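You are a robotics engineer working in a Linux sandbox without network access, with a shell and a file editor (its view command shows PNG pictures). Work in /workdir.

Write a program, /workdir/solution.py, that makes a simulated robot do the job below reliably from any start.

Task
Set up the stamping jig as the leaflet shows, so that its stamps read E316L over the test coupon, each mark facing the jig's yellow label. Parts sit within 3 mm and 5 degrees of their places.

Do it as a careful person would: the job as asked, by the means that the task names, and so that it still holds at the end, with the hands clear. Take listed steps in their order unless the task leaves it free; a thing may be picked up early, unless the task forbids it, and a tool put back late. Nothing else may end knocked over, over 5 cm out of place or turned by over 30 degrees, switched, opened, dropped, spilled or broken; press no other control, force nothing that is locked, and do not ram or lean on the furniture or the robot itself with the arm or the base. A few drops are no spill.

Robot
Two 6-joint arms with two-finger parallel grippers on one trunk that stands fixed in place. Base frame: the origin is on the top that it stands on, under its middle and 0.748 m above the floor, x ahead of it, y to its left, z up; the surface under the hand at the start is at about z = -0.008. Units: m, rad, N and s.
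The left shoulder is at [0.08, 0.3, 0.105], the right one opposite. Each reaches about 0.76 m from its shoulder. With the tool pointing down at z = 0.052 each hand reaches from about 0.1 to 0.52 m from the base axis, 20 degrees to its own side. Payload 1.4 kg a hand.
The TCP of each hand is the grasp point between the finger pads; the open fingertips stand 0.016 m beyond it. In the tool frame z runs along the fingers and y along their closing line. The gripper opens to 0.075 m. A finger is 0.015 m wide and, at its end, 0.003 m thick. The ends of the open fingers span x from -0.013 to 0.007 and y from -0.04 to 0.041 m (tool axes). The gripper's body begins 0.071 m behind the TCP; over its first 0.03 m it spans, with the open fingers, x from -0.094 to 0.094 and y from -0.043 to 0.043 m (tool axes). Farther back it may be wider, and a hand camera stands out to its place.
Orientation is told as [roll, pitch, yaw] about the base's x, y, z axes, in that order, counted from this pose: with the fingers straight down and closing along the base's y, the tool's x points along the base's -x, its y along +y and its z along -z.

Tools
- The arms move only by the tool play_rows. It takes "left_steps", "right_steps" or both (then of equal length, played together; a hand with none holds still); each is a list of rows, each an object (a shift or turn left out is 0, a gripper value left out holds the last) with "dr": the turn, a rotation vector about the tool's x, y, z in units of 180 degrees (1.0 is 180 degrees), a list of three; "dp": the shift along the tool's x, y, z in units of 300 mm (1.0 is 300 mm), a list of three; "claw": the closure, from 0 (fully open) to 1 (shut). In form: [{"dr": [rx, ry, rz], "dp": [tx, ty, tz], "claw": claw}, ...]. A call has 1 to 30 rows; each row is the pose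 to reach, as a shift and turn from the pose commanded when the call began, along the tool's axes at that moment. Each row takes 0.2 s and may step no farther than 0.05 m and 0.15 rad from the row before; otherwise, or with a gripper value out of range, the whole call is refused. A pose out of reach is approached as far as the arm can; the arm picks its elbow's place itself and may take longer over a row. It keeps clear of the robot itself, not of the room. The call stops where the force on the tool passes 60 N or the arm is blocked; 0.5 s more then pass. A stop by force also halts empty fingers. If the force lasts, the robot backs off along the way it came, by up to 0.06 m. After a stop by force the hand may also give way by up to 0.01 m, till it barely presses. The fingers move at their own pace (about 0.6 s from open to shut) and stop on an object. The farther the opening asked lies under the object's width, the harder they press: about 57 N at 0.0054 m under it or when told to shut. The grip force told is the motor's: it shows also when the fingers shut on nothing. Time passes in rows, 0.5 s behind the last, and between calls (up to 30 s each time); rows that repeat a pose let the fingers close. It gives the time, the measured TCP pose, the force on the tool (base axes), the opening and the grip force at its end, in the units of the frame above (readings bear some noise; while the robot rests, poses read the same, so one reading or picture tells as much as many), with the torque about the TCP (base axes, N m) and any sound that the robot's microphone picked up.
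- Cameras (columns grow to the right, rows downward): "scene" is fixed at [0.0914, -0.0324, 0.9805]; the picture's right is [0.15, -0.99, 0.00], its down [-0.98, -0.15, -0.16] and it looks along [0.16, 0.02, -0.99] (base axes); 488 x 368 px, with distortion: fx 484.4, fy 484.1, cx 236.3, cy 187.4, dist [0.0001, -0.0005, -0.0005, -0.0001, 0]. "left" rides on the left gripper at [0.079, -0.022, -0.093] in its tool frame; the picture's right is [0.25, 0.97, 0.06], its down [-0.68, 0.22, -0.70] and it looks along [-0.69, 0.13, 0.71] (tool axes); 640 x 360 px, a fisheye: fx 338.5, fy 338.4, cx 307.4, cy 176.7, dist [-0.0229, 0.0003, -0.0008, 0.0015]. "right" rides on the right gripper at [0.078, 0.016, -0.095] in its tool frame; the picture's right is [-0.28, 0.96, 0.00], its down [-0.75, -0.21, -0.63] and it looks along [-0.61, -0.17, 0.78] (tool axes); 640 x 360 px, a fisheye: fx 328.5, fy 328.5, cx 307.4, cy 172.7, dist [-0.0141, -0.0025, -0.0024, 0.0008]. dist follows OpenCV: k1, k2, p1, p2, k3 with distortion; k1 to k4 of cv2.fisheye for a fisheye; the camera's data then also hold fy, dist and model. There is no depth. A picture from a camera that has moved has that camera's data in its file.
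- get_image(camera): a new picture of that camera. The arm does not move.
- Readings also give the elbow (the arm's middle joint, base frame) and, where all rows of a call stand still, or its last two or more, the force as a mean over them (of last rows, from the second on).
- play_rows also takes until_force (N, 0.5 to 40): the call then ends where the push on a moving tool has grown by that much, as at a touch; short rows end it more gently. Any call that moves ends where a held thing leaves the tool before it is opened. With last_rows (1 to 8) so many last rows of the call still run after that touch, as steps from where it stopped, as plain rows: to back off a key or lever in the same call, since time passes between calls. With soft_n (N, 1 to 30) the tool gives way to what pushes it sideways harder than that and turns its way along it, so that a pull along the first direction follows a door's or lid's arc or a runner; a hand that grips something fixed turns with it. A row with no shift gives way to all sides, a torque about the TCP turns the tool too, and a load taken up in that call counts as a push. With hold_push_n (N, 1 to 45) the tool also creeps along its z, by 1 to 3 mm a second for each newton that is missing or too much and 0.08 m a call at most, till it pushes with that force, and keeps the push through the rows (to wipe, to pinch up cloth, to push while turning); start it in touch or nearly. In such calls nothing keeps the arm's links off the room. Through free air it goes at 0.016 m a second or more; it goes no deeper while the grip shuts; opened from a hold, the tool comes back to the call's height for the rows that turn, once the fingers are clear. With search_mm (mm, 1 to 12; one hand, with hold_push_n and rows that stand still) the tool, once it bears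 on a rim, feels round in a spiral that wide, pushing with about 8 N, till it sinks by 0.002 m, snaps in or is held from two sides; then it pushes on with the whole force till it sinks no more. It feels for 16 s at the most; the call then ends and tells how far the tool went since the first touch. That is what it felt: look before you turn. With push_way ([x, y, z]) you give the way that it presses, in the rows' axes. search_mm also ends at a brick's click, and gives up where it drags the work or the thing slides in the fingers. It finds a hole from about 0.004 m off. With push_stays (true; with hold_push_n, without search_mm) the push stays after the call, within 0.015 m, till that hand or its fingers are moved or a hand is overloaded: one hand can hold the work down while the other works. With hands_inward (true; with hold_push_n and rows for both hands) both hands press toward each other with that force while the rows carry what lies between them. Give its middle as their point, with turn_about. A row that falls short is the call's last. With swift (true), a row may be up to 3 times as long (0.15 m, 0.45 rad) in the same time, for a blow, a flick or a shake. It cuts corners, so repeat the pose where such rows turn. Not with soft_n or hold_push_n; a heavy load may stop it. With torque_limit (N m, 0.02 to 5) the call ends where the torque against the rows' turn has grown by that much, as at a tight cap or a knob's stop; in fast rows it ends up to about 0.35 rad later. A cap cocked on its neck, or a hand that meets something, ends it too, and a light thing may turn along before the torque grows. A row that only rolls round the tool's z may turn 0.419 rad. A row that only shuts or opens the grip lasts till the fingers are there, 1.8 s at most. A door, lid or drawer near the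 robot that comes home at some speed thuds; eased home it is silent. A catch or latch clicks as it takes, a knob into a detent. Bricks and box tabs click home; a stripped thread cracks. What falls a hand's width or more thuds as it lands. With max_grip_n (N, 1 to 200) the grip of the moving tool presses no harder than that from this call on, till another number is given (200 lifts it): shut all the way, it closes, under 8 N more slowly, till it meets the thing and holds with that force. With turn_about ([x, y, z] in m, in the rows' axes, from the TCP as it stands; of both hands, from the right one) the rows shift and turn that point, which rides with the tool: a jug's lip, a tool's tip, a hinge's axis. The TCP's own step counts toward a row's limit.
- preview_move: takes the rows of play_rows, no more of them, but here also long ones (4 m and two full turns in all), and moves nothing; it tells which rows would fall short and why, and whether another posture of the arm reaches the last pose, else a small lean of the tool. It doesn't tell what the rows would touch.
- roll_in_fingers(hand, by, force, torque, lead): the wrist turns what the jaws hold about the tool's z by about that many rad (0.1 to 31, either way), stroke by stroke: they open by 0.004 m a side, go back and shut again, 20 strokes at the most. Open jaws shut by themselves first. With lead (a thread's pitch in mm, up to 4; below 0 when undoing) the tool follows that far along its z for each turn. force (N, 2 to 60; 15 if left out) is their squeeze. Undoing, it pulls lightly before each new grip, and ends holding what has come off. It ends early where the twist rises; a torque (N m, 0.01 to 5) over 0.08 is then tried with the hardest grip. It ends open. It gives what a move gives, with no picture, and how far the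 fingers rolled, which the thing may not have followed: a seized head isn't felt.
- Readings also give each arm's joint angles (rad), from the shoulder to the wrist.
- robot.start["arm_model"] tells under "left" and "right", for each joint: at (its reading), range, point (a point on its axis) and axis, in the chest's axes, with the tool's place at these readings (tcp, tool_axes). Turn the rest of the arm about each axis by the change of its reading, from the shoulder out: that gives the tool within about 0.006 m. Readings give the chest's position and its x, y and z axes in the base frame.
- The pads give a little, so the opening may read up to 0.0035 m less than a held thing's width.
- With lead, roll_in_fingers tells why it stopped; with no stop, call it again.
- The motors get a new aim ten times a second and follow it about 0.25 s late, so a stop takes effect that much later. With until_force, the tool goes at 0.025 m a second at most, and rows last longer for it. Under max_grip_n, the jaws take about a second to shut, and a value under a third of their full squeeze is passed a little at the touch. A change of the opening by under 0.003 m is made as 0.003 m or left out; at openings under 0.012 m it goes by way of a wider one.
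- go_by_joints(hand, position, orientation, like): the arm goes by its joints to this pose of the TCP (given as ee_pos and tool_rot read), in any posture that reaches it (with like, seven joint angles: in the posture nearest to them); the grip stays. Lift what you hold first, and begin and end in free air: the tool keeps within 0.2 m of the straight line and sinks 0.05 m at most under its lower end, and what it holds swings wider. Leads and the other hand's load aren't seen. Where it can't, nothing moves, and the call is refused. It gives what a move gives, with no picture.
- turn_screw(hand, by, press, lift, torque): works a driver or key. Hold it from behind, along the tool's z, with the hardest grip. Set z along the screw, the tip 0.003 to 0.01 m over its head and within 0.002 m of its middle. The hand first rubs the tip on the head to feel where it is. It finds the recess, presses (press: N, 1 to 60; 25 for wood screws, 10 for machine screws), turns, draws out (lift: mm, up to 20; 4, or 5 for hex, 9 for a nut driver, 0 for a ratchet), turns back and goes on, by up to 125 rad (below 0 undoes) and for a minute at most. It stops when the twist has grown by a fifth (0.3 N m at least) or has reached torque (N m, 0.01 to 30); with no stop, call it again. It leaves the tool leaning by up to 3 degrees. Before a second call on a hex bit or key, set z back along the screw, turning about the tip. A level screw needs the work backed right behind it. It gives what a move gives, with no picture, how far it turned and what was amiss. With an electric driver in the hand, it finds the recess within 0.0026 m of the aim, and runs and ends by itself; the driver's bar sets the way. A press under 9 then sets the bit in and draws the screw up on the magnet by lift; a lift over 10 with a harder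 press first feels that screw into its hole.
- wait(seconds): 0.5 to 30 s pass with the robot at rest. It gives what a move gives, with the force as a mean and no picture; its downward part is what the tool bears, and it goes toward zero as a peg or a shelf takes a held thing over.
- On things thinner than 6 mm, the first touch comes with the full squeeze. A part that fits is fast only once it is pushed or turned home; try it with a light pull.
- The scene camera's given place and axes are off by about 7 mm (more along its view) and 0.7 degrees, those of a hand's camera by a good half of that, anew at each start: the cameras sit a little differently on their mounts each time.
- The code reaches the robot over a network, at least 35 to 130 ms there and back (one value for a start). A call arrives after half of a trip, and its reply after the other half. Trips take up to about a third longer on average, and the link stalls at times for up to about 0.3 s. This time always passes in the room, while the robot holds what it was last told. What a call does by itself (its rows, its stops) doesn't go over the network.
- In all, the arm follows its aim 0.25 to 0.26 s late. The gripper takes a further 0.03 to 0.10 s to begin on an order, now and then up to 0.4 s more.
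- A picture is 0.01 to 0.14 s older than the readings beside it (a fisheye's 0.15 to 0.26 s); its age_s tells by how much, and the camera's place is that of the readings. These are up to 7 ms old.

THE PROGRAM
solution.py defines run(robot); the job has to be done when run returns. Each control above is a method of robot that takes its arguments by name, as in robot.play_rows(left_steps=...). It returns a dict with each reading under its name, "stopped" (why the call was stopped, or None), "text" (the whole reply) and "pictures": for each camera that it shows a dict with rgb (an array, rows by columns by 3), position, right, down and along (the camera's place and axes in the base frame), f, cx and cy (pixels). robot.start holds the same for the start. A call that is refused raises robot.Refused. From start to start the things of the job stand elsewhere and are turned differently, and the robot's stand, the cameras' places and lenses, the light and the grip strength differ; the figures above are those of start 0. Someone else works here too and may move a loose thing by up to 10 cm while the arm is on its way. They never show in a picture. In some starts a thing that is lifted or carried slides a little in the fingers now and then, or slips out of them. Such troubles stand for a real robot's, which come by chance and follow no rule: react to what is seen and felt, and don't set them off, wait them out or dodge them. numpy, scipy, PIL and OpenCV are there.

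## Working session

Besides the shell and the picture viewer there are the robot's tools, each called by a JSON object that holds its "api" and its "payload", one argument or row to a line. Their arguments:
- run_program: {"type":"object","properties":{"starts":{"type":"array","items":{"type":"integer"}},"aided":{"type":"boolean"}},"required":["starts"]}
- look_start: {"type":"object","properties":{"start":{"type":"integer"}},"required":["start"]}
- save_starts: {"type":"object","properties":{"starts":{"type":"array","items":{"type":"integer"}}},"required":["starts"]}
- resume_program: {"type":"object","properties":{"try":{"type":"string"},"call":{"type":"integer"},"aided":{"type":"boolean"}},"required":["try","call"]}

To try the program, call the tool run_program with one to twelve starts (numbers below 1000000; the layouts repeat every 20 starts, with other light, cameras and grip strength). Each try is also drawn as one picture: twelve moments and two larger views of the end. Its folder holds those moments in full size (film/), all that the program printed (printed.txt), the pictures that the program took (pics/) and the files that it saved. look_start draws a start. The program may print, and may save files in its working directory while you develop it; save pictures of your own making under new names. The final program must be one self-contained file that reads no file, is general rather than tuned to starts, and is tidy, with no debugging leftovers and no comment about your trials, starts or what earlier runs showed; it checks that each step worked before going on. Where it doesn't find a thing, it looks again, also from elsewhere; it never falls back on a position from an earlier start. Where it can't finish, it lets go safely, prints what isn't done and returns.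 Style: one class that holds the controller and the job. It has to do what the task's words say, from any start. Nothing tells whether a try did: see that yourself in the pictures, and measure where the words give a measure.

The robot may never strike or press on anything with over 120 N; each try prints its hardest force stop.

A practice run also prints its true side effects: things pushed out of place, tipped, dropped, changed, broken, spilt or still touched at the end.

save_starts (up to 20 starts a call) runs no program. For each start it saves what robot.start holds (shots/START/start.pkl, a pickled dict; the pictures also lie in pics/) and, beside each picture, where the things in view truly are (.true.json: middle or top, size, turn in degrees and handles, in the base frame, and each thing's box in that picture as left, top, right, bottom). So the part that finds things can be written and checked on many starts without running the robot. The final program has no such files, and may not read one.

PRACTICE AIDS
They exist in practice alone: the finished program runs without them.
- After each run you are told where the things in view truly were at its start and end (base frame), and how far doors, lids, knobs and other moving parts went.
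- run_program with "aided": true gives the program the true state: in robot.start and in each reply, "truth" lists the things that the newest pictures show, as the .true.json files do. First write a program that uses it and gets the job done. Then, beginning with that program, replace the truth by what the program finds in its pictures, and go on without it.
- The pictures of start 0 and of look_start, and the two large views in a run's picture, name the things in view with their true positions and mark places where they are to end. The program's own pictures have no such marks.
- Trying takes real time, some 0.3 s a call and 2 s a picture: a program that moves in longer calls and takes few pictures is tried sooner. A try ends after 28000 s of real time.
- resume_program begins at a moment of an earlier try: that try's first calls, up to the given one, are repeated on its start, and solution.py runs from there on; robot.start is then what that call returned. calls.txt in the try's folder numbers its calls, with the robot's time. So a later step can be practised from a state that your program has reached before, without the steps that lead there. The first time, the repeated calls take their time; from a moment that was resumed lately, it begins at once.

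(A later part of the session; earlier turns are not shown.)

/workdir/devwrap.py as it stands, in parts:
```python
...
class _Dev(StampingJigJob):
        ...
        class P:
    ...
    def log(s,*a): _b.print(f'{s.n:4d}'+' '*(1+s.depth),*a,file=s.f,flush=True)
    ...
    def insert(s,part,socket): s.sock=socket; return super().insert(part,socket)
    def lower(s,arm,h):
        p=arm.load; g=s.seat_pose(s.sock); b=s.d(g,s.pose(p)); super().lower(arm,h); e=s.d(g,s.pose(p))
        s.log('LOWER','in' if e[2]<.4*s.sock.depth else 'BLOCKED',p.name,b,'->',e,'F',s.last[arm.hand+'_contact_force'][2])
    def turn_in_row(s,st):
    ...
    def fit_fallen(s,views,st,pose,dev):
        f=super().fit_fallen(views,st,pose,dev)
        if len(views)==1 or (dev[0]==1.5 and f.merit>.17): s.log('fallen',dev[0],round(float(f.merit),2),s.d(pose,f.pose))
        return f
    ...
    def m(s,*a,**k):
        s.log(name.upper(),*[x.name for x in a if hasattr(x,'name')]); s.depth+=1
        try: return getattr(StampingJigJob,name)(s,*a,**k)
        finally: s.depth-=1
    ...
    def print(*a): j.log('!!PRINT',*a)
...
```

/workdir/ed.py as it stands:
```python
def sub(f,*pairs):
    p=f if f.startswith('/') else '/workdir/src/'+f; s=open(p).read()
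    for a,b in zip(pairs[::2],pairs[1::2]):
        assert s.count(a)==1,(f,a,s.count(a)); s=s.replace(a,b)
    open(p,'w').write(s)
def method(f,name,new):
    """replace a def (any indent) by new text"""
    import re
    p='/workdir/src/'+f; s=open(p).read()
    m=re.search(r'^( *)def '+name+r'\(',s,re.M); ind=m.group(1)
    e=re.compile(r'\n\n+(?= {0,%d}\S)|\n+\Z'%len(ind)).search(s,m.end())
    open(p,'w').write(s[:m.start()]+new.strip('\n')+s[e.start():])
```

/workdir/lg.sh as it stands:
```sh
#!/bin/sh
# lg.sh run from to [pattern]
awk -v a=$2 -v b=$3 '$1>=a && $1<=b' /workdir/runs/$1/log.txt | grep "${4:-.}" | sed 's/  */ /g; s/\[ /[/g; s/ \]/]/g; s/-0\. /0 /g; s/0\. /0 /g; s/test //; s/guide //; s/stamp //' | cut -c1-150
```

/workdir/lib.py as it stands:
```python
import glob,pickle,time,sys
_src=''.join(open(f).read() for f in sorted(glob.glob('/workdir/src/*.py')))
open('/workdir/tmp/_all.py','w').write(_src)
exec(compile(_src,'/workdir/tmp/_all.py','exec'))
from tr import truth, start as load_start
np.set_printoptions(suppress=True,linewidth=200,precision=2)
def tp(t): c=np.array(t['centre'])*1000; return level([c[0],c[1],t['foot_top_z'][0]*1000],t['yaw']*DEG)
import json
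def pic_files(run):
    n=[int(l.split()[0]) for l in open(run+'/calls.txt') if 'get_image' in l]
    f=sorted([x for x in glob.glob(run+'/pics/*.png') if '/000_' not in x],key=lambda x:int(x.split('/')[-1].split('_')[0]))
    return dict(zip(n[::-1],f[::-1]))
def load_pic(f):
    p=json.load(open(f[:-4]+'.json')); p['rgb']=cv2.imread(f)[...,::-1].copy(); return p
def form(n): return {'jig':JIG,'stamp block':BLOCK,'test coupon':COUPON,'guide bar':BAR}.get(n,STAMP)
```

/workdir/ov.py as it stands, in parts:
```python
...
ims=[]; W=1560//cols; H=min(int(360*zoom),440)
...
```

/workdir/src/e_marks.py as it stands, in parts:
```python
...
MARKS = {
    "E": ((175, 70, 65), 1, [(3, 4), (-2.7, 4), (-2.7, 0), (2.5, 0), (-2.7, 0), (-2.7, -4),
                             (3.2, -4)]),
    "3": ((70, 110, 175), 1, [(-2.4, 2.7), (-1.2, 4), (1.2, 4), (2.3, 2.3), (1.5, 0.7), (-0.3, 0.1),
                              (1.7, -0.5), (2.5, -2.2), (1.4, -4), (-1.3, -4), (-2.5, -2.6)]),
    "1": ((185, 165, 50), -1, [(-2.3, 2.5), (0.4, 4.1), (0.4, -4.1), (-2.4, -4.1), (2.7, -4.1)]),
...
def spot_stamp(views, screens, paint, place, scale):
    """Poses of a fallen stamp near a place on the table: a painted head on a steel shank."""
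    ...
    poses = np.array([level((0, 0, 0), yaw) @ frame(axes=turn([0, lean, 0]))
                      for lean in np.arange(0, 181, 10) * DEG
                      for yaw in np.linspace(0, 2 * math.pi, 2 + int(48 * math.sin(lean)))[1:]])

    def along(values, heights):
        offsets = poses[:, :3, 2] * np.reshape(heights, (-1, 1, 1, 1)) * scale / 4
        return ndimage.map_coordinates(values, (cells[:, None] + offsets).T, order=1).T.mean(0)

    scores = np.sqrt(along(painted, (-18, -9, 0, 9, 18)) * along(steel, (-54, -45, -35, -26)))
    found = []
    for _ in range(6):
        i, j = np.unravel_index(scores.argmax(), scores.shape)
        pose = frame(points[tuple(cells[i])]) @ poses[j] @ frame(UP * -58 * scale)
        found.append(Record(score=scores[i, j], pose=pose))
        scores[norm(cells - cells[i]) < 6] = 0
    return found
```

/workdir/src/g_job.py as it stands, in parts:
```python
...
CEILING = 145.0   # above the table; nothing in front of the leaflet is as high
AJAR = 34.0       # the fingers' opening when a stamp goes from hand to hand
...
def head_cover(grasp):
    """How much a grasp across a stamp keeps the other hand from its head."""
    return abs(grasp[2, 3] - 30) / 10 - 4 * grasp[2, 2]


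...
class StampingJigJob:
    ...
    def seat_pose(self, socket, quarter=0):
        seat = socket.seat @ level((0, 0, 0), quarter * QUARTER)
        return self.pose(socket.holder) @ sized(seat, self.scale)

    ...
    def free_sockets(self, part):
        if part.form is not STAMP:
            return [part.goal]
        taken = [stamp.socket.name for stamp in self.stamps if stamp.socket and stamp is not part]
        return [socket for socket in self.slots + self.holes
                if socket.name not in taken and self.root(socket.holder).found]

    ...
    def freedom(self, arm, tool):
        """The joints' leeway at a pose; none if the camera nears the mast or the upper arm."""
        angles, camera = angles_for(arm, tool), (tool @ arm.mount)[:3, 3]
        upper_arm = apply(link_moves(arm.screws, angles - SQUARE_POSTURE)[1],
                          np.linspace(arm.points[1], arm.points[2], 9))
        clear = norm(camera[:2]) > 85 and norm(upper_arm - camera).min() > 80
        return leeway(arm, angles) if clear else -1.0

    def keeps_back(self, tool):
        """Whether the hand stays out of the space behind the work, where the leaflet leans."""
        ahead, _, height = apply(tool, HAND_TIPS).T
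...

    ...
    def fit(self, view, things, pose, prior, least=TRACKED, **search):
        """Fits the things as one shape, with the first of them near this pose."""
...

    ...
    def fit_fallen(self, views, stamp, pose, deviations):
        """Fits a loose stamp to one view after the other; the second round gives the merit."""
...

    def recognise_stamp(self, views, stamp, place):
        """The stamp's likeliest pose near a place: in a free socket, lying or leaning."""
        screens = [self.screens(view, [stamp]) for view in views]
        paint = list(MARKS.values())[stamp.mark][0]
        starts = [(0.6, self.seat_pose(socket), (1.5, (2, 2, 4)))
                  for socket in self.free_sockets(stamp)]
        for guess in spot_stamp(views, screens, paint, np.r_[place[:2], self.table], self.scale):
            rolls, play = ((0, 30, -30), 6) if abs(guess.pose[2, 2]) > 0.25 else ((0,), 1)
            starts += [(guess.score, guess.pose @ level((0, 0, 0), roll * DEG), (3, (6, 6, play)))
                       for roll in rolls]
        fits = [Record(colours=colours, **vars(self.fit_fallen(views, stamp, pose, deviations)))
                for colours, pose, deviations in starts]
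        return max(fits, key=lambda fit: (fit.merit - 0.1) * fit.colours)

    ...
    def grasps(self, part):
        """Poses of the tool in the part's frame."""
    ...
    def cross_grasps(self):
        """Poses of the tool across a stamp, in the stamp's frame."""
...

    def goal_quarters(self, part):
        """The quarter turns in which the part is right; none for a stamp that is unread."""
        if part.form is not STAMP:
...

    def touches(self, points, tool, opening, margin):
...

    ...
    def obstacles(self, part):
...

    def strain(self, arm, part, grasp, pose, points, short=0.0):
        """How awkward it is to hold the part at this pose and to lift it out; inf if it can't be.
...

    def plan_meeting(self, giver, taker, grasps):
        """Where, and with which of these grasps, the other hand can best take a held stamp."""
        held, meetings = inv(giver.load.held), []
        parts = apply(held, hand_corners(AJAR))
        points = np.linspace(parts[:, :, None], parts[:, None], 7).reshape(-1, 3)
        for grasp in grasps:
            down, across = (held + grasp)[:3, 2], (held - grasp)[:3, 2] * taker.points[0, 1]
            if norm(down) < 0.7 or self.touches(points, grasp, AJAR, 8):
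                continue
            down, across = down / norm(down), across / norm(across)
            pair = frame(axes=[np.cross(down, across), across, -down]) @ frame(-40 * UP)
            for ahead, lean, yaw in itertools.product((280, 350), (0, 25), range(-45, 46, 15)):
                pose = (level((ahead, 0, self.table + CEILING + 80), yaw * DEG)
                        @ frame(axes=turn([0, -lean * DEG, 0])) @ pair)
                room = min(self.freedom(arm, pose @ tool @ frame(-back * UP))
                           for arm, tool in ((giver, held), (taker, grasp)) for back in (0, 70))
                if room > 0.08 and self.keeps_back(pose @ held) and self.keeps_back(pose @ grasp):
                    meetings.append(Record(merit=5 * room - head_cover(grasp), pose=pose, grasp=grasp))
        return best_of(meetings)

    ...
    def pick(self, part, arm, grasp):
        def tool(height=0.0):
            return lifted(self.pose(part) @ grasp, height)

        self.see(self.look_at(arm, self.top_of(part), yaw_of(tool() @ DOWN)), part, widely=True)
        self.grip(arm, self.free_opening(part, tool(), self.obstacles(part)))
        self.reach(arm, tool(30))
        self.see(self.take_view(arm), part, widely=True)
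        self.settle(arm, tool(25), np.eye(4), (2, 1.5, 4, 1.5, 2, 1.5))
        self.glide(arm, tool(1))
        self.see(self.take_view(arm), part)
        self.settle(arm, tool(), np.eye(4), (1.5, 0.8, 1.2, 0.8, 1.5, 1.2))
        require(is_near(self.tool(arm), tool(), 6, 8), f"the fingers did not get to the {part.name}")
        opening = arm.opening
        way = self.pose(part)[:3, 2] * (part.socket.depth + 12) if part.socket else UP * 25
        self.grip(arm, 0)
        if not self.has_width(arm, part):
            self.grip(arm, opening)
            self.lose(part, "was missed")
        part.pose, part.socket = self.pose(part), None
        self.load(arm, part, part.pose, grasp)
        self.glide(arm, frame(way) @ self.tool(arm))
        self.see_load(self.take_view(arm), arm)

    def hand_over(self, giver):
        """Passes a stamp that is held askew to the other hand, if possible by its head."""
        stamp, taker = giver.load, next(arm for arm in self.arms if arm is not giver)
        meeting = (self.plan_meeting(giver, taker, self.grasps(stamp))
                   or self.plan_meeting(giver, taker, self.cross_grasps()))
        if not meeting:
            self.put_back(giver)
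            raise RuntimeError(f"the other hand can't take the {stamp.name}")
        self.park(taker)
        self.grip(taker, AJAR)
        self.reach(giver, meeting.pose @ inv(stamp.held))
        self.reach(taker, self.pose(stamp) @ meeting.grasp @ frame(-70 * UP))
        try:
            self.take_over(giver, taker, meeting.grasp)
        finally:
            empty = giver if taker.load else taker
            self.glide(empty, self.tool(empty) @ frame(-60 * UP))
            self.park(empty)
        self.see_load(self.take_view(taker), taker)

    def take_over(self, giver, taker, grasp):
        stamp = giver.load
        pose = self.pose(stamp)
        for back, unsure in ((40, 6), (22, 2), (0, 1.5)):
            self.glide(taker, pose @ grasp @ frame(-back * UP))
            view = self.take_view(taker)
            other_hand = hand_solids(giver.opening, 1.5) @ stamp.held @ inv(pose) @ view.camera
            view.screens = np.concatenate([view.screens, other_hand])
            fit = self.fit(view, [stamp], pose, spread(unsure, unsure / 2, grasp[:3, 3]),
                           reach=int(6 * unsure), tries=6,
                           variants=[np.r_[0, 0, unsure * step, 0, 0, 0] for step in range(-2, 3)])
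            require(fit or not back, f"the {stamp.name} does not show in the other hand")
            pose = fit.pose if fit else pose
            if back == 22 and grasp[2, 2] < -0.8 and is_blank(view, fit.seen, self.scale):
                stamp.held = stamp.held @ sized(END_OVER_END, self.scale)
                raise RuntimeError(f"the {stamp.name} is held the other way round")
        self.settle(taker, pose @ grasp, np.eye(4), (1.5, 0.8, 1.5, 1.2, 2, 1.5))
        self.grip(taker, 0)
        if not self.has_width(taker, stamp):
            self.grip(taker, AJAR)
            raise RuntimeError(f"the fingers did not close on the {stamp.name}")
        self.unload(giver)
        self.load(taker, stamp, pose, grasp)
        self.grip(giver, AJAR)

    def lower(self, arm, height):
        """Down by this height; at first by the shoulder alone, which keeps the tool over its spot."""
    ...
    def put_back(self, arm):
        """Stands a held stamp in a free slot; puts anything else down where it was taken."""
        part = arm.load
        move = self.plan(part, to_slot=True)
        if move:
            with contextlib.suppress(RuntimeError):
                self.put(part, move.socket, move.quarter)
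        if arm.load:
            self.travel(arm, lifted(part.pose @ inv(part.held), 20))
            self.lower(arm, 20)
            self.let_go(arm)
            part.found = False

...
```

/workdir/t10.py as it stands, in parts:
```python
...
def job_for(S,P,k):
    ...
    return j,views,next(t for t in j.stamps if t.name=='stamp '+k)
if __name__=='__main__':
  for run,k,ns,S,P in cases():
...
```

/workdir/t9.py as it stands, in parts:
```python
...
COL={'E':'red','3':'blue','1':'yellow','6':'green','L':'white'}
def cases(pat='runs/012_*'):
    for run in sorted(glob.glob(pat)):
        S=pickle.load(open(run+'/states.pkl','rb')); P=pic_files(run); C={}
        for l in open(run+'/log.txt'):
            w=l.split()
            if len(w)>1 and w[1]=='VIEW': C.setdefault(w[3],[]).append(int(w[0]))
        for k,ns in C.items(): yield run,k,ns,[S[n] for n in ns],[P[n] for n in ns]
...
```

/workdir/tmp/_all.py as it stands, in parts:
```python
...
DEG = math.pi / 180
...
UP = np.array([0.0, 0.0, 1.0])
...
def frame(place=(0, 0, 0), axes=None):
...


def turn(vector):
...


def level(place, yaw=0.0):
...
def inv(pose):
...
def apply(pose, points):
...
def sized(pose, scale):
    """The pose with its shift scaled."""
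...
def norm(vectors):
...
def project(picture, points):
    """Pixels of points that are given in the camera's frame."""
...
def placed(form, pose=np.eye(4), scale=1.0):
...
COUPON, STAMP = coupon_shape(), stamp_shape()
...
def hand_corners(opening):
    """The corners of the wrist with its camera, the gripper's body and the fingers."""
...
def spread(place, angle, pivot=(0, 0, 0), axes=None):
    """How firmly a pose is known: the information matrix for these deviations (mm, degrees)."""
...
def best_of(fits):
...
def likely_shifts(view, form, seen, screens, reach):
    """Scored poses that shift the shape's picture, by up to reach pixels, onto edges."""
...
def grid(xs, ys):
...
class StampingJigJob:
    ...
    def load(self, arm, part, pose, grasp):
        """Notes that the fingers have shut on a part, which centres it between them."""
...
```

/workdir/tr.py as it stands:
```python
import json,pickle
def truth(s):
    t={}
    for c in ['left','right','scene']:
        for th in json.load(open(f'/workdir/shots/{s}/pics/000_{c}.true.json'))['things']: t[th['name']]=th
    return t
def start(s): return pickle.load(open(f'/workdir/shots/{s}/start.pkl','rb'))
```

```bash
cd /workdir && ./lg.sh 015_start5 64 200 "!!\|RESULT\|RECOGN\|fallen\|rescue\|meeting\|other hand\|load\|plan\|HAND\|PUT\|PICK" | head -60; echo; ./lg.sh 015_start2 64 260 "!!\|RESULT\|RECOGN\|fallen\|rescue\|meeting\|other hand\|load\|plan\|HAND\|PUT\|PICK\|LOWER" | head -50
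```

```text
 64 !!STOP play_rows left the tool
 64 !!SOUND heard: thud
 64 !!PRINT Trying again: the L has slipped out of the fingers.
 73 RECOGNISED L [364.6 -227.3 23.8] 0.76 0.32 [326. -220.4 36.3] [-9.8 2.2 0.2] 0.0
 73 plan L None 0.0
 73 rescue ('right', 0.7, array([1. , 0 , 0 , 27.9]))
 73 PICK L
 75 fallen 2 0.28 [-1.6 0.4 0.9 0.5 -0.4 0.3]
 79 fallen 2 0.45 [-2.7 -1.3 3.6 0 -0.9 0.8]
 82 fallen 2 0.42 [0.7 -0.1 -0.7 0 -0.1 -0.5]
 87 load [0.44, 0.46] [0.1 0.4 0 -0.1 0.1 -0.] foot [0.1 0.4 -0.] open 12.1
 87 plan L None 0.0
 87 rescue None
 87 HAND_OVER
 87 meeting (-6.71, array([0.4, 0 , -0.9, 84.2]), array([311.9, -17.9, 207.6]))
 94 other hand (0.25, array([16.2, -0.6, 0.8, -0.6, -4.1, -0.4]), array([37.7, 225.3]))
 96 other hand (0.21, array([4.3, -0.4, -0.7, -0.2, 0 , -0.]), array([13.7, 70.]))
 98 other hand (0.22, array([-1.6, 0.5, -0.2, 0 , 0.5, -0.]), array([7., 48.]))
 105 load [0.09, 0.29] [-0.6 -0.1 2.2 0.1 -2.6 0.1] foot [-4.2 -0.3 0.5] open 12.4
 105 plan L None 0.0
 105 rescue None
 105 HAND_OVER
 105 meeting None
 105 meeting (4.81, array([-0.9, 0 , 0.5, 36.]), array([302.5, -32.6, 218.2]))
 111 other hand (0.36, array([-12.3, 1.6, -3.4, 2.6, 0.6, 1.4]), array([38.7, 227.7]))
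 113 other hand (0.39, array([-0.1, 0.1, 0 , -0.1, 0 , -0.2]), array([38. , 218.9]))
 115 other hand (0.39, array([0.6, -0.1, 0.6, 0 , 0.4, -0.1]), array([28.3, 191.9]))
 122 load [0.36, 0.44] [0.3 0.4 0.3 -0.1 1.5 0.5] foot [0.2 0.7 -0.7] open 12.0
 122 plan L None 0.0
 122 rescue None
 122 HAND_OVER
 122 meeting (-5.52, array([0.4, 0 , -0.9, 84.2]), array([301.3, -33.2, 217.]))
 128 other hand (0.24, array([1.2, 5.2, 1.1, 1.9, 0 , -0.4]), array([87.4, 185.7]))
 130 other hand (0.18, array([-3.2, 1.2, -0.2, 0 , 0 , 0.1]), array([46.1, 136.3]))
 133 !!PRINT Trying again: the L does not show in the other hand.
 133 plan L None 0.0
 133 rescue None
 133 HAND_OVER
 133 meeting (-5.52, array([0.4, 0 , -0.9, 84.2]), array([301.3, -33.2, 217.]))
 139 other hand (0.24, array([16. , 4.7, 1.2, 0.6, -4.1, -1.4]), array([31.3, 137.7]))
 141 other hand (0.27, array([2.6, -0.5, -0.7, 0 , -1. , -0.2]), array([19.7, 88.3]))
 143 other hand (0.2, array([-1.6, -1.2, 0.9, -0.1, 0.1, -0.]), array([19. , 88.7]))
 149 load [0.2, 0.32] [-0.4 -0.4 0.3 0 -3.5 -0.2] foot [-5.1 -0.3 -1.7] open 12.4
 149 plan L None 0.0
 149 rescue None
 149 HAND_OVER
 149 meeting None
 149 meeting (4.77, array([-0.9, 0 , 0.5, 36.]), array([302.6, -32.5, 218.4]))
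 155 other hand (0.35, array([-14. , 2.2, -0.7, 2.3, 2.2, 1.3]), array([36.7, 229.4]))
 157 other hand (0.39, array([-0.5, 0.4, 0.4, 0.1, -0.1, 0.1]), array([33.4, 219.3]))
 159 other hand (0.4, array([1. , 0.5, 0.5, -0.1, -0.1, 0.2]), array([25.4, 182.]))
 166 load [0.4, 0.41] [-0.2 0.4 0.3 -0.2 0.4 -0.1] foot [-0.3 0.3 -0.] open 11.8
 166 plan L None 0.0
 166 rescue None
 166 HAND_OVER
 166 meeting (-5.52, array([0.4, 0 , -0.9, 84.2]), array([301.3, -33.2, 216.9]))
 172 other hand (0.24, array([15.8, 3.5, 0.4, 0.5, -4.3, -2.1]), array([29. , 142.4]))
 174 other hand (0.33, array([2.4, 0.1, -0.4, 0 , -0.7, 0.]), array([17. , 73.3]))
 176 other hand (0.21, array([0.3, -0.6, 0.7, 0 , -0.4, 0.]), array([19., 82.]))
 182 load [0.15, 0.32] [-0.6 0 0.6 0 -11.1 0.1] foot [-15. 0 -7.1] open 12.4

 65 load [0.25, 0.32] [1.7 0.3 -2.1 0.1 -1.3 0.2] foot [0 0.2 -1.9] open 11.0
 65 !!FORCED SLIP L 28
 65 !!REFUSED play_rows the rows must be a list of 1 to 30 entries
 65 !!PRINT Trying again: the rows must be a list of 1 to 30 entries.
 65 plan L ('right', 4.8, 'slot 7', 3, 'tilt', -4, 'k', 0) 0.4
 65 PUT L slot 7
 68 load [0.42, 0.44] [-0.1 0 0.3 0.1 -0.3 -0.1] foot [-0.4 -0.1 0.3] open 11.0
 71 load [0.36, 0.37] [0.1 0 -0.3 0.1 0.2 0.1] foot [0.3 -0.1 -0.4] open 11.0
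 76 load [0.38, 0.39] [0.1 0 -0.2 -0.1 0 0.] foot [0.2 0.1 -0.2] open 11.0
 77 LOWER in L [0.5 -0.4 28.4 0.2 -0.2 0.5] -> [-0.6 0.8 2.8 0.4 -0.1 0.5] F 4.2
 78 load [0.34, 0.35] [0 0 -0.1 -0.2 0.1 -0.] foot [0.2 0.2 -0.1] open 11.0
 86 RESULT L slot 7
 86 plan 1 ('right', 1.5, 'slot 5', 0, 'tilt', 0, 'k', 0) 0.1
 86 PICK 1
 98 load [0.3, 0.34] [-0.5 -0.1 -1.1 0.3 0.6 0.1] foot [0.2 -0.6 -1.1] open 11.0
 98 !!FORCED SLIP 1 14
 99 !!STOP play_rows left the tool
 99 !!SOUND heard: thud
 99 !!PRINT Trying again: the 1 has slipped out of the fingers.
 108 RECOGNISED 1 [279.4 -169.8 17.3] 0.6 0.14 [283.3 -169.1 36.] [0 0.1 10.] 0.0
 115 RECOGNISED 1 [330 -150 17.3] 0.26 0.21 [272.6 -178.7 45.4] [-1.9 0.8 9.8] -0.05
 122 RECOGNISED 1 [190 -150 17.3] 0.6 0.1 [279.4 -168.9 36.3] [0 0 10.] -0.0
 129 RECOGNISED 1 [330 -300 17.3] 0.21 0.16 [261.3 -211.8 49.9] [-2.3 2. -9.5] -0.2
 136 RECOGNISED 1 [330 0 17.3] 0.29 0.19 [291.4 63.2 22.2] [2.3 -9.7 -0.5] -0.0
 143 RECOGNISED 1 [190 0 17.3] 0.28 0.23 [244. 12.4 11.9] [1.9 8.8 -4.4] -0.37
 152 RECOGNISED 1 [330 150 17.3] 0.31 0.27 [347.9 232. 27.3] [-1.4 -9.4 3.] 0.55
 159 RECOGNISED 1 [347.9 232. 27.3] 0.33 0.24 [371. 274.3 26.2] [-0.8 10 0.5] -0.01
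 165 RECOGNISED 1 [371. 274.3 26.2] 0.32 0.28 [373.1 238.4 30.2] [-0.3 -9.5 3.1] 0.25
 172 RECOGNISED 1 [190 150 17.3] 0.29 0.18 [296. 227.9 45.6] [3.7 3.8 8.5] 0.33
 179 RECOGNISED 1 [330 300 17.3] 0.33 0.24 [370.6 281.5 24.7] [-1.1 9.9 1.3] 0.01
 179 !!PRINT Trying again: the 1 was not found.
 195 RECOGNISED 1 [279.4 -169.8 17.3] 0.6 0.14 [282.4 -168.8 35.7] [0.1 0.2 10.] 0.01
 202 RECOGNISED 1 [330 -150 17.3] 0.6 0.14 [366.4 206.9 47.9] [-0.2 -0.1 10.] -0.02
 209 RECOGNISED 1 [366.4 206.9 47.9] 0.23 0.28 [379.2 204.8 25.9] [0.4 -10 0.1] 0.01
 216 RECOGNISED 1 [190 -150 17.3] 0.27 0.27 [319.1 -206.5 51.4] [0.3 0.1 -10.] 0.02
 223 RECOGNISED 1 [319.1 -206.5 51.4] 0.24 0.28 [458.7 -103. 38.2] [-1. -9.9 -1.4] -0.03
 230 RECOGNISED 1 [330 -300 17.3] 0.22 0.16 [250.6 -193.3 81.7] [-6.2 7.8 -0.] 0.0
 237 RECOGNISED 1 [330 0 17.3] 0.29 0.17 [290.1 62.7 21.5] [2.8 -9.6 -0.7] -0.0
 244 RECOGNISED 1 [190 0 17.3] 0.28 0.2 [243. 13.1 11.4] [2.1 8.7 -4.4] -0.41
 253 fallen 1.5 0.2 [-1.3 -3.1 2. -4.6 1.3 0.3]
 253 RECOGNISED 1 [330 150 17.3] 0.55 0.24 [287.7 96.7 19.1] [0.7 -10 0.] 0.0
 259 fallen 1.5 0.18 [0.1 1.6 0 -1.8 0.1 0.7]
 259 RECOGNISED 1 [287.7 96.7 19.1] 0.58 0.26 [295.8 29.2 20.] [-0.8 10 0.1] 0.01
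```

```bash
cd /workdir && python3 ov.py 015_start5 4 1.0 "94:stamp L" "96:stamp L" "98:stamp L" "111:stamp L" && cp tmp/a.png tmp/b.png && python3 - <<'EOF'
from lib import *
run='runs/015_start2'; S=pickle.load(open(run+'/states.pkl','rb')); P=pic_files(run); ims=[]
for n in [n for n in S if 100<=n<=115]:
    p=load_pic(P[n]); px=project(p,apply(inv(S[n]['camera']),[272,-175,50]))
    ims.append(cv2.resize(cv2.getRectSubPix(p['rgb'][...,::-1].copy(),(150,150),tuple(map(float,px))),(260,260),interpolation=cv2.INTER_CUBIC)[::-1,::-1])
cv2.imwrite('tmp/a.png',np.vstack([cv2.imread('tmp/b.png'),np.hstack(ims[:6])]))
EOF
```

```text
(no output)
```

View /workdir/tmp/a.png

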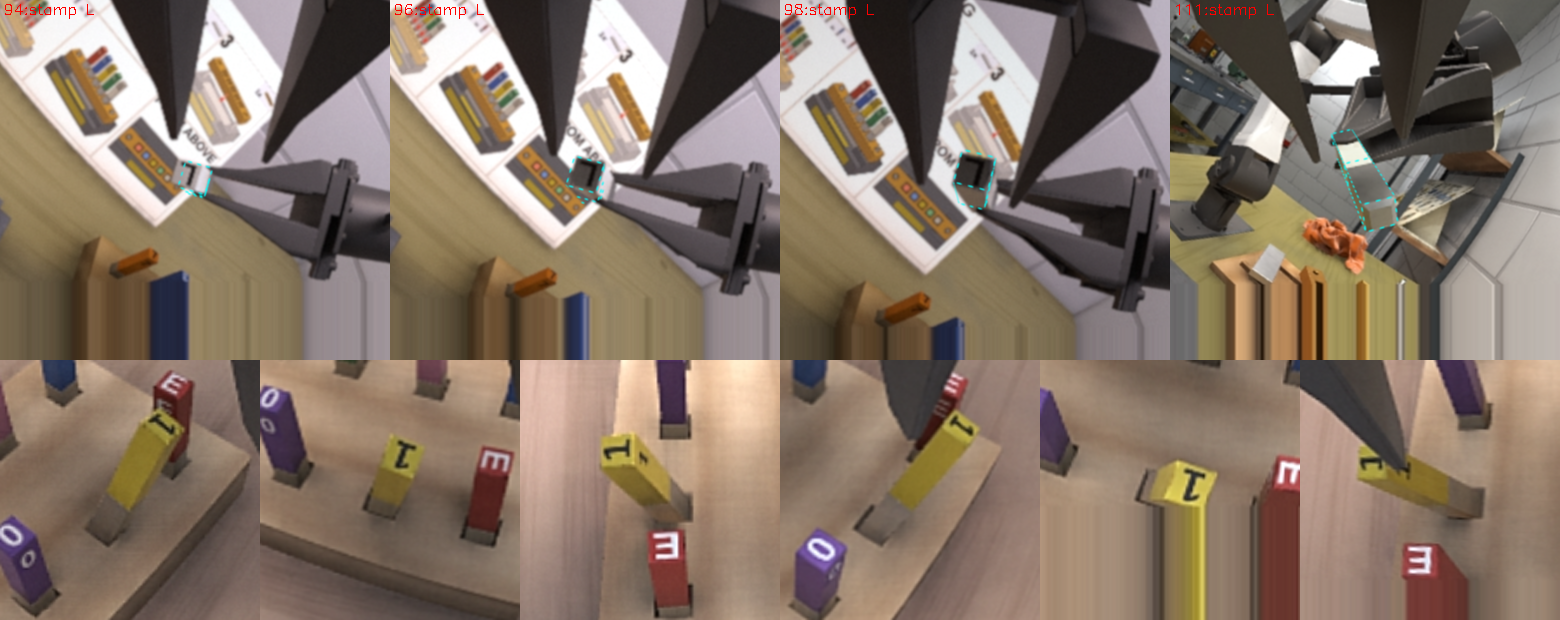

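```bash
cd /workdir && python3 - <<'EOF'
from ed import *
method('g_job.py','plan','''
    def rests(self, part):
        """The free sockets and quarter turns in which a stamp can be left standing."""
        return [Record(cost=2 * (socket.holder is self.bar), socket=socket, quarter=quarter)
                for socket in self.free_sockets(part) for quarter in range(4) if part.form is STAMP]

    def cheapest(self, part, holds, stops, points):
        """A list of the best move with one of the holds to one of the stops, if there is one."""
        moves = [Record(cost=hold.cost + stop.cost + self.strain(
            hold.arm, part, hold.grasp, self.seat_pose(stop.socket, stop.quarter), points, short=8),
            arm=hold.arm, grasp=hold.grasp, socket=stop.socket, quarter=stop.quarter)
            for hold in holds for stop in stops]
        return sorted((move for move in moves if move.cost < math.inf), key=lambda m: m.cost)[:1]

    def moves_to(self, part, stops, points):
        """For each arm and grasp, the best move to one of the stops."""
        return [move for arm in self.arms for grasp in self.grasps(part) for move in
                self.cheapest(part, [Record(cost=0, arm=arm, grasp=grasp)], stops, points)]

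    def plan(self, part, to_rest=False):
        """The next move of a part toward its goal; of an unread stamp, to any rest.

        A stamp that no grasp takes to its goal goes there by way of rests.
        """
        points, quarters = self.obstacles(part), self.goal_quarters(part)
        if part.arm:
            holds = [Record(cost=0, arm=part.arm, grasp=inv(part.held))]
        else:
            holds = self.holds(part, self.grasps(part), points)
        if to_rest or not quarters or not holds:
            return next(iter(self.cheapest(part, holds, self.rests(part), points)), None)
        stops = [Record(cost=0, socket=socket, quarter=quarter) for quarter in quarters
                 for socket in self.free_sockets(part) if socket is part.goal]
        for _ in range(3):
            for move in self.cheapest(part, holds, stops, points):
                return move
            onward = self.moves_to(part, stops, points)
            stops = [move for rest in self.rests(part)
                     for move in self.cheapest(part, onward, [rest], points)]
        return None
''')
method('g_job.py','plan_meeting','''
    def meetings(self, giver, taker, grasp, cost):
        """The places at which the other hand can take a held stamp with this grasp."""
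        held = inv(giver.load.held)
        parts = apply(held, hand_corners(AJAR))
        points = np.linspace(parts[:, :, None], parts[:, None], 7).reshape(-1, 3)
        down, across = (held + grasp)[:3, 2], (held - grasp)[:3, 2] * taker.points[0, 1]
        if norm(down) < 0.7 or self.touches(points, grasp, AJAR, 8):
            return
        down, across = down / norm(down), across / norm(across)
        pair = frame(axes=[np.cross(down, across), across, -down]) @ frame(-40 * UP)
        sight = (grasp @ taker.mount)[:3, 3] - 40 * UP
        cost += 8 * max(0, 0.6 - norm(sight[:2]) / norm(sight))   # end-on, depth is hard to tell
        for ahead, lean, yaw in itertools.product((280, 350), (0, 25), range(-45, 46, 15)):
            pose = (level((ahead, 0, self.table + CEILING + 80), yaw * DEG)
                    @ frame(axes=turn([0, -lean * DEG, 0])) @ pair)
            room = min(self.freedom(arm, pose @ tool @ frame(-back * UP))
                       for arm, tool in ((giver, held), (taker, grasp)) for back in (0, 70))
            if room > 0.15 and self.keeps_back(pose @ held) and self.keeps_back(pose @ grasp):
                yield Record(merit=-cost - 0.5 / room, pose=pose, grasp=grasp)

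    def plan_meeting(self, giver, taker):
        """How the other hand takes a stamp: by its head if it can then set it down, else across."""
        stamp = giver.load
        moves = self.moves_to(stamp, self.rests(stamp), self.obstacles(stamp))
        return (best_of(meeting for move in moves if move.arm is taker
                        for meeting in self.meetings(giver, taker, move.grasp, move.cost / 2))
                or best_of(meeting for grasp in self.cross_grasps()
                           for meeting in self.meetings(giver, taker, grasp, head_cover(grasp))))
''')
sub('g_job.py','''        meeting = (self.plan_meeting(giver, taker, self.grasps(stamp))
                   or self.plan_meeting(giver, taker, self.cross_grasps()))
''','''        stamp.evidence[:] = 0   # it is to be stood somewhere and taken anew
        meeting = self.plan_meeting(giver, taker)
''','to_slot=True','to_rest=True','((40, 6), (22, 2), (0, 1.5))','((50, 9), (22, 2.5), (0, 1.5))','spread(unsure, unsure / 2, grasp[:3, 3])','spread(unsure, unsure / 4, grasp[:3, 3])',
'''                           reach=int(6 * unsure), tries=6,
                           variants=[np.r_[0, 0, unsure * step, 0, 0, 0] for step in range(-2, 3)])''','''                           reach=int(4 * unsure), tries=6,
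                           variants=[np.r_[step, 0, 0, 0] * unsure
                                     for step in itertools.product((-1, 0, 1), repeat=3)])''',
'''        way = self.pose(part)[:3, 2] * (part.socket.depth + 12) if part.socket else UP * 25
''','''        axis = self.pose(part)[:3, 2]
        way = (axis if axis[2] > 0.8 else UP) * (part.socket.depth + 12 if part.socket else 25)
''','''Stands a held stamp in a free slot;''','''Stands a held stamp in a free socket;''')
method('g_job.py','recognise_stamp','''
    def caught_poses(self, views, screens, socket):
        """The poses of a stamp in a socket, upright or jammed, that best match the views' edges."""
        form = placed(STAMP, scale=self.scale)

        def caught(lean):
            depth = min(socket.depth, 180 / max(*np.abs(lean), 1))
            return self.seat_pose(socket) @ sized(
                frame(UP * socket.depth, turn(np.r_[lean, 0] * DEG)) @ frame(-UP * depth), self.scale)

        def votes(pose):
            return sum(score for view, solids in zip(views, screens) for score, _ in
                       likely_shifts(view, form, inv(view.camera) @ pose, solids, 4)[:1])

        leans = range(-45, 46, 5) if socket.holder is self.block else (-25, -15, 0, 15, 25)
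        return [caught((0, 0))] + sorted(map(caught, grid(leans, leans)), key=votes)[-2:]

    def recognise_stamp(self, views, stamp, place):
        """The stamp's likeliest pose near a place: in a free socket, lying or leaning."""
        screens = [self.screens(view, [stamp]) for view in views]
        paint = list(MARKS.values())[stamp.mark][0]
        starts = [(0.6, pose, (2, (3, 3, 4))) for socket in self.free_sockets(stamp)
                  if norm(self.seat_pose(socket)[:2, 3] - place[:2]) < 80
                  for pose in self.caught_poses(views, screens, socket)]
        for guess in spot_stamp(views, screens, paint, np.r_[place[:2], self.table], self.scale):
            rolls, play = ((0, 30, -30), 6) if abs(guess.pose[2, 2]) > 0.25 else ((0,), 1)
            starts += [(guess.score, guess.pose @ level((0, 0, 0), roll * DEG), (3, (6, 6, play)))
                       for roll in rolls]
        fits = [Record(colours=colours, **vars(self.fit_fallen(views, stamp, pose, deviations)))
                for colours, pose, deviations in starts]
        return max(fits, key=lambda fit: (fit.merit - 0.12) * fit.colours)
''')
sub('e_marks.py','''    scores = np.sqrt(along(painted, (-18, -9, 0, 9, 18)) * along(steel, (-54, -45, -35, -26)))
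''','''    head = along(painted, (-18, -9, 0, 9, 18))
    shank = along(steel, (-54, -45, -35, -26)) + 0.2 * abs(poses[:, 2, 2])   # upright, it mirrors
    scores = 0.7 * np.minimum(head, shank) + 0.15 * (head + shank)
''')
sub('/workdir/x_slip.py','to_slot','to_rest')
sub('/workdir/devwrap.py',"    def lower(s,arm,h):\n","    def lower(s,arm,h):\n        if h==20: return super().lower(arm,h)\n","if len(views)==1 or (dev[0]==1.5 and f.merit>.17)","if len(views)==1")
EOF
cat > t16.py <<'EOF'
from t10 import *
from multiprocessing import Pool
def recs(run,calls=None):
    S=pickle.load(open(run+'/states.pkl','rb')); P=pic_files(run)
    for l in open(run+'/log.txt'):
        w=l.replace('[',' ').replace(']',' ').split()
        if len(w)>1 and w[1]=='RECOGNISED' and (not calls or int(w[0]) in calls):
            ns=[n for n in S if n<=int(w[0])][-3:]; yield run,w[3],ns,[S[n] for n in ns],[P[n] for n in ns],np.array(w[4:7],float)
def one(a):
    run,k,ns,S,P=a[:5]
    j,views,st=job_for(S,P,k); c=np.array(S[-1]['truth'][COL[k]+' stamp']['centre'])*1000
    t0=time.process_time(); place=a[5] if a[5:] else np.r_[st.pose[:2,3],j.table]; g=j.recognise_stamp(views,st,place)
    return f"{run[5:]} {ns[-1]} {k} d{norm((c-place)[:2]):.0f}: {g.colours:.2f} {g.merit:.2f} {(apply(g.pose,UP*40*j.scale)-c).round()} {np.degrees(np.arcsin(g.pose[2,1:3])).round()} {time.process_time()-t0:.0f}s"
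if __name__=='__main__':
    for l in Pool(2).imap(one,list(cases())+list(recs('runs/015_start2',(108,115,136,143,159,165,253,259)))+list(recs('runs/015_start5'))): print(l)
EOF
python3 t16.py
```

```text
012_start0 82 3 d60: 0.79 0.37 [ 6.  0. -4.] [ 1. -2.] 3s
012_start0 104 E d46: 0.57 0.25 [ 4. -4. -6.] [-0.  0.] 5s
012_start0 126 L d95: 0.66 0.41 [ 7. -1. -5.] [ 3. -1.] 4s
012_start0 149 6 d88: 0.73 0.33 [ 3. -3. -4.] [ 1. -1.] 6s
012_start0 172 1 d40: 0.71 0.30 [ 7.  1. -4.] [-1.  2.] 5s
012_start12 82 6 d72: 0.82 0.33 [ 3.  1. -2.] [ 1. -2.] 4s
012_start12 105 1 d43: 0.66 0.31 [ 2.  4. -0.] [ 1. -2.] 3s
012_start12 126 E d72: 0.54 0.24 [ 3.  5. -1.] [  8. -51.] 4s
012_start12 148 L d98: 0.53 0.29 [6. 8. 3.] [ 1. -2.] 6s
012_start12 171 3 d103: 0.32 0.20 [-11.  12.  24.] [ -8. -54.] 6s
012_start2 80 3 d62: 0.51 0.47 [ 3. -1.  3.] [-0. -1.] 3s
012_start2 103 6 d48: 0.50 0.38 [ 3. -4. -1.] [ 0. -0.] 4s
012_start2 126 E d68: 0.44 0.37 [ 2. -4.  2.] [ 0. -2.] 5s
012_start2 148 1 d137: 0.30 0.25 [154.  57.  20.] [ 0. -4.] 3s
012_start2 171 L d95: 0.48 0.21 [110. -29.  43.] [ 11. -56.] 5s
012_start5 81 L d91: 0.80 0.35 [ 9.  1. -1.] [0. 2.] 4s
012_start5 104 3 d141: 0.37 0.39 [ 7.  1. -2.] [1. 0.] 3s
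012_start5 127 E d116: 0.21 0.16 [110. -22.  16.] [ 25. -26.] 5s
012_start5 149 1 d109: 0.37 0.28 [ 1. -1. 22.] [26. 34.] 3s
012_start5 170 6 d112: 0.74 0.38 [9. 1. 2.] [ 1. -2.] 5s
015_start2 108 1 d10: 0.60 0.41 [ 3. -4. -1.] [-13.  72.] 4s
015_start2 115 1 d64: 0.60 0.41 [ 2. -3. -1.] [-13.  72.] 5s
015_start2 136 1 d182: 0.29 0.29 [ 20. 240. -20.] [ 31. -16.] 3s
015_start2 143 1 d190: 0.28 0.17 [ -2. 307.  43.] [19. 39.] 4s
015_start2 159 1 d411: 0.36 0.25 [107. 464. -27.] [-20.  50.] 8s
015_start2 165 1 d458: 0.36 0.28 [106. 400. -31.] [14. 53.] 7s
015_start2 253 1 d328: 0.60 0.29 [ 89. 379.  -7.] [-4. 86.] 4s
015_start2 259 1 d269: 0.49 0.23 [ 26. 197. -33.] [-0.  3.] 4s
015_start5 73 L d51: 0.73 0.33 [11. -6. -1.] [0. 1.] 5s
```

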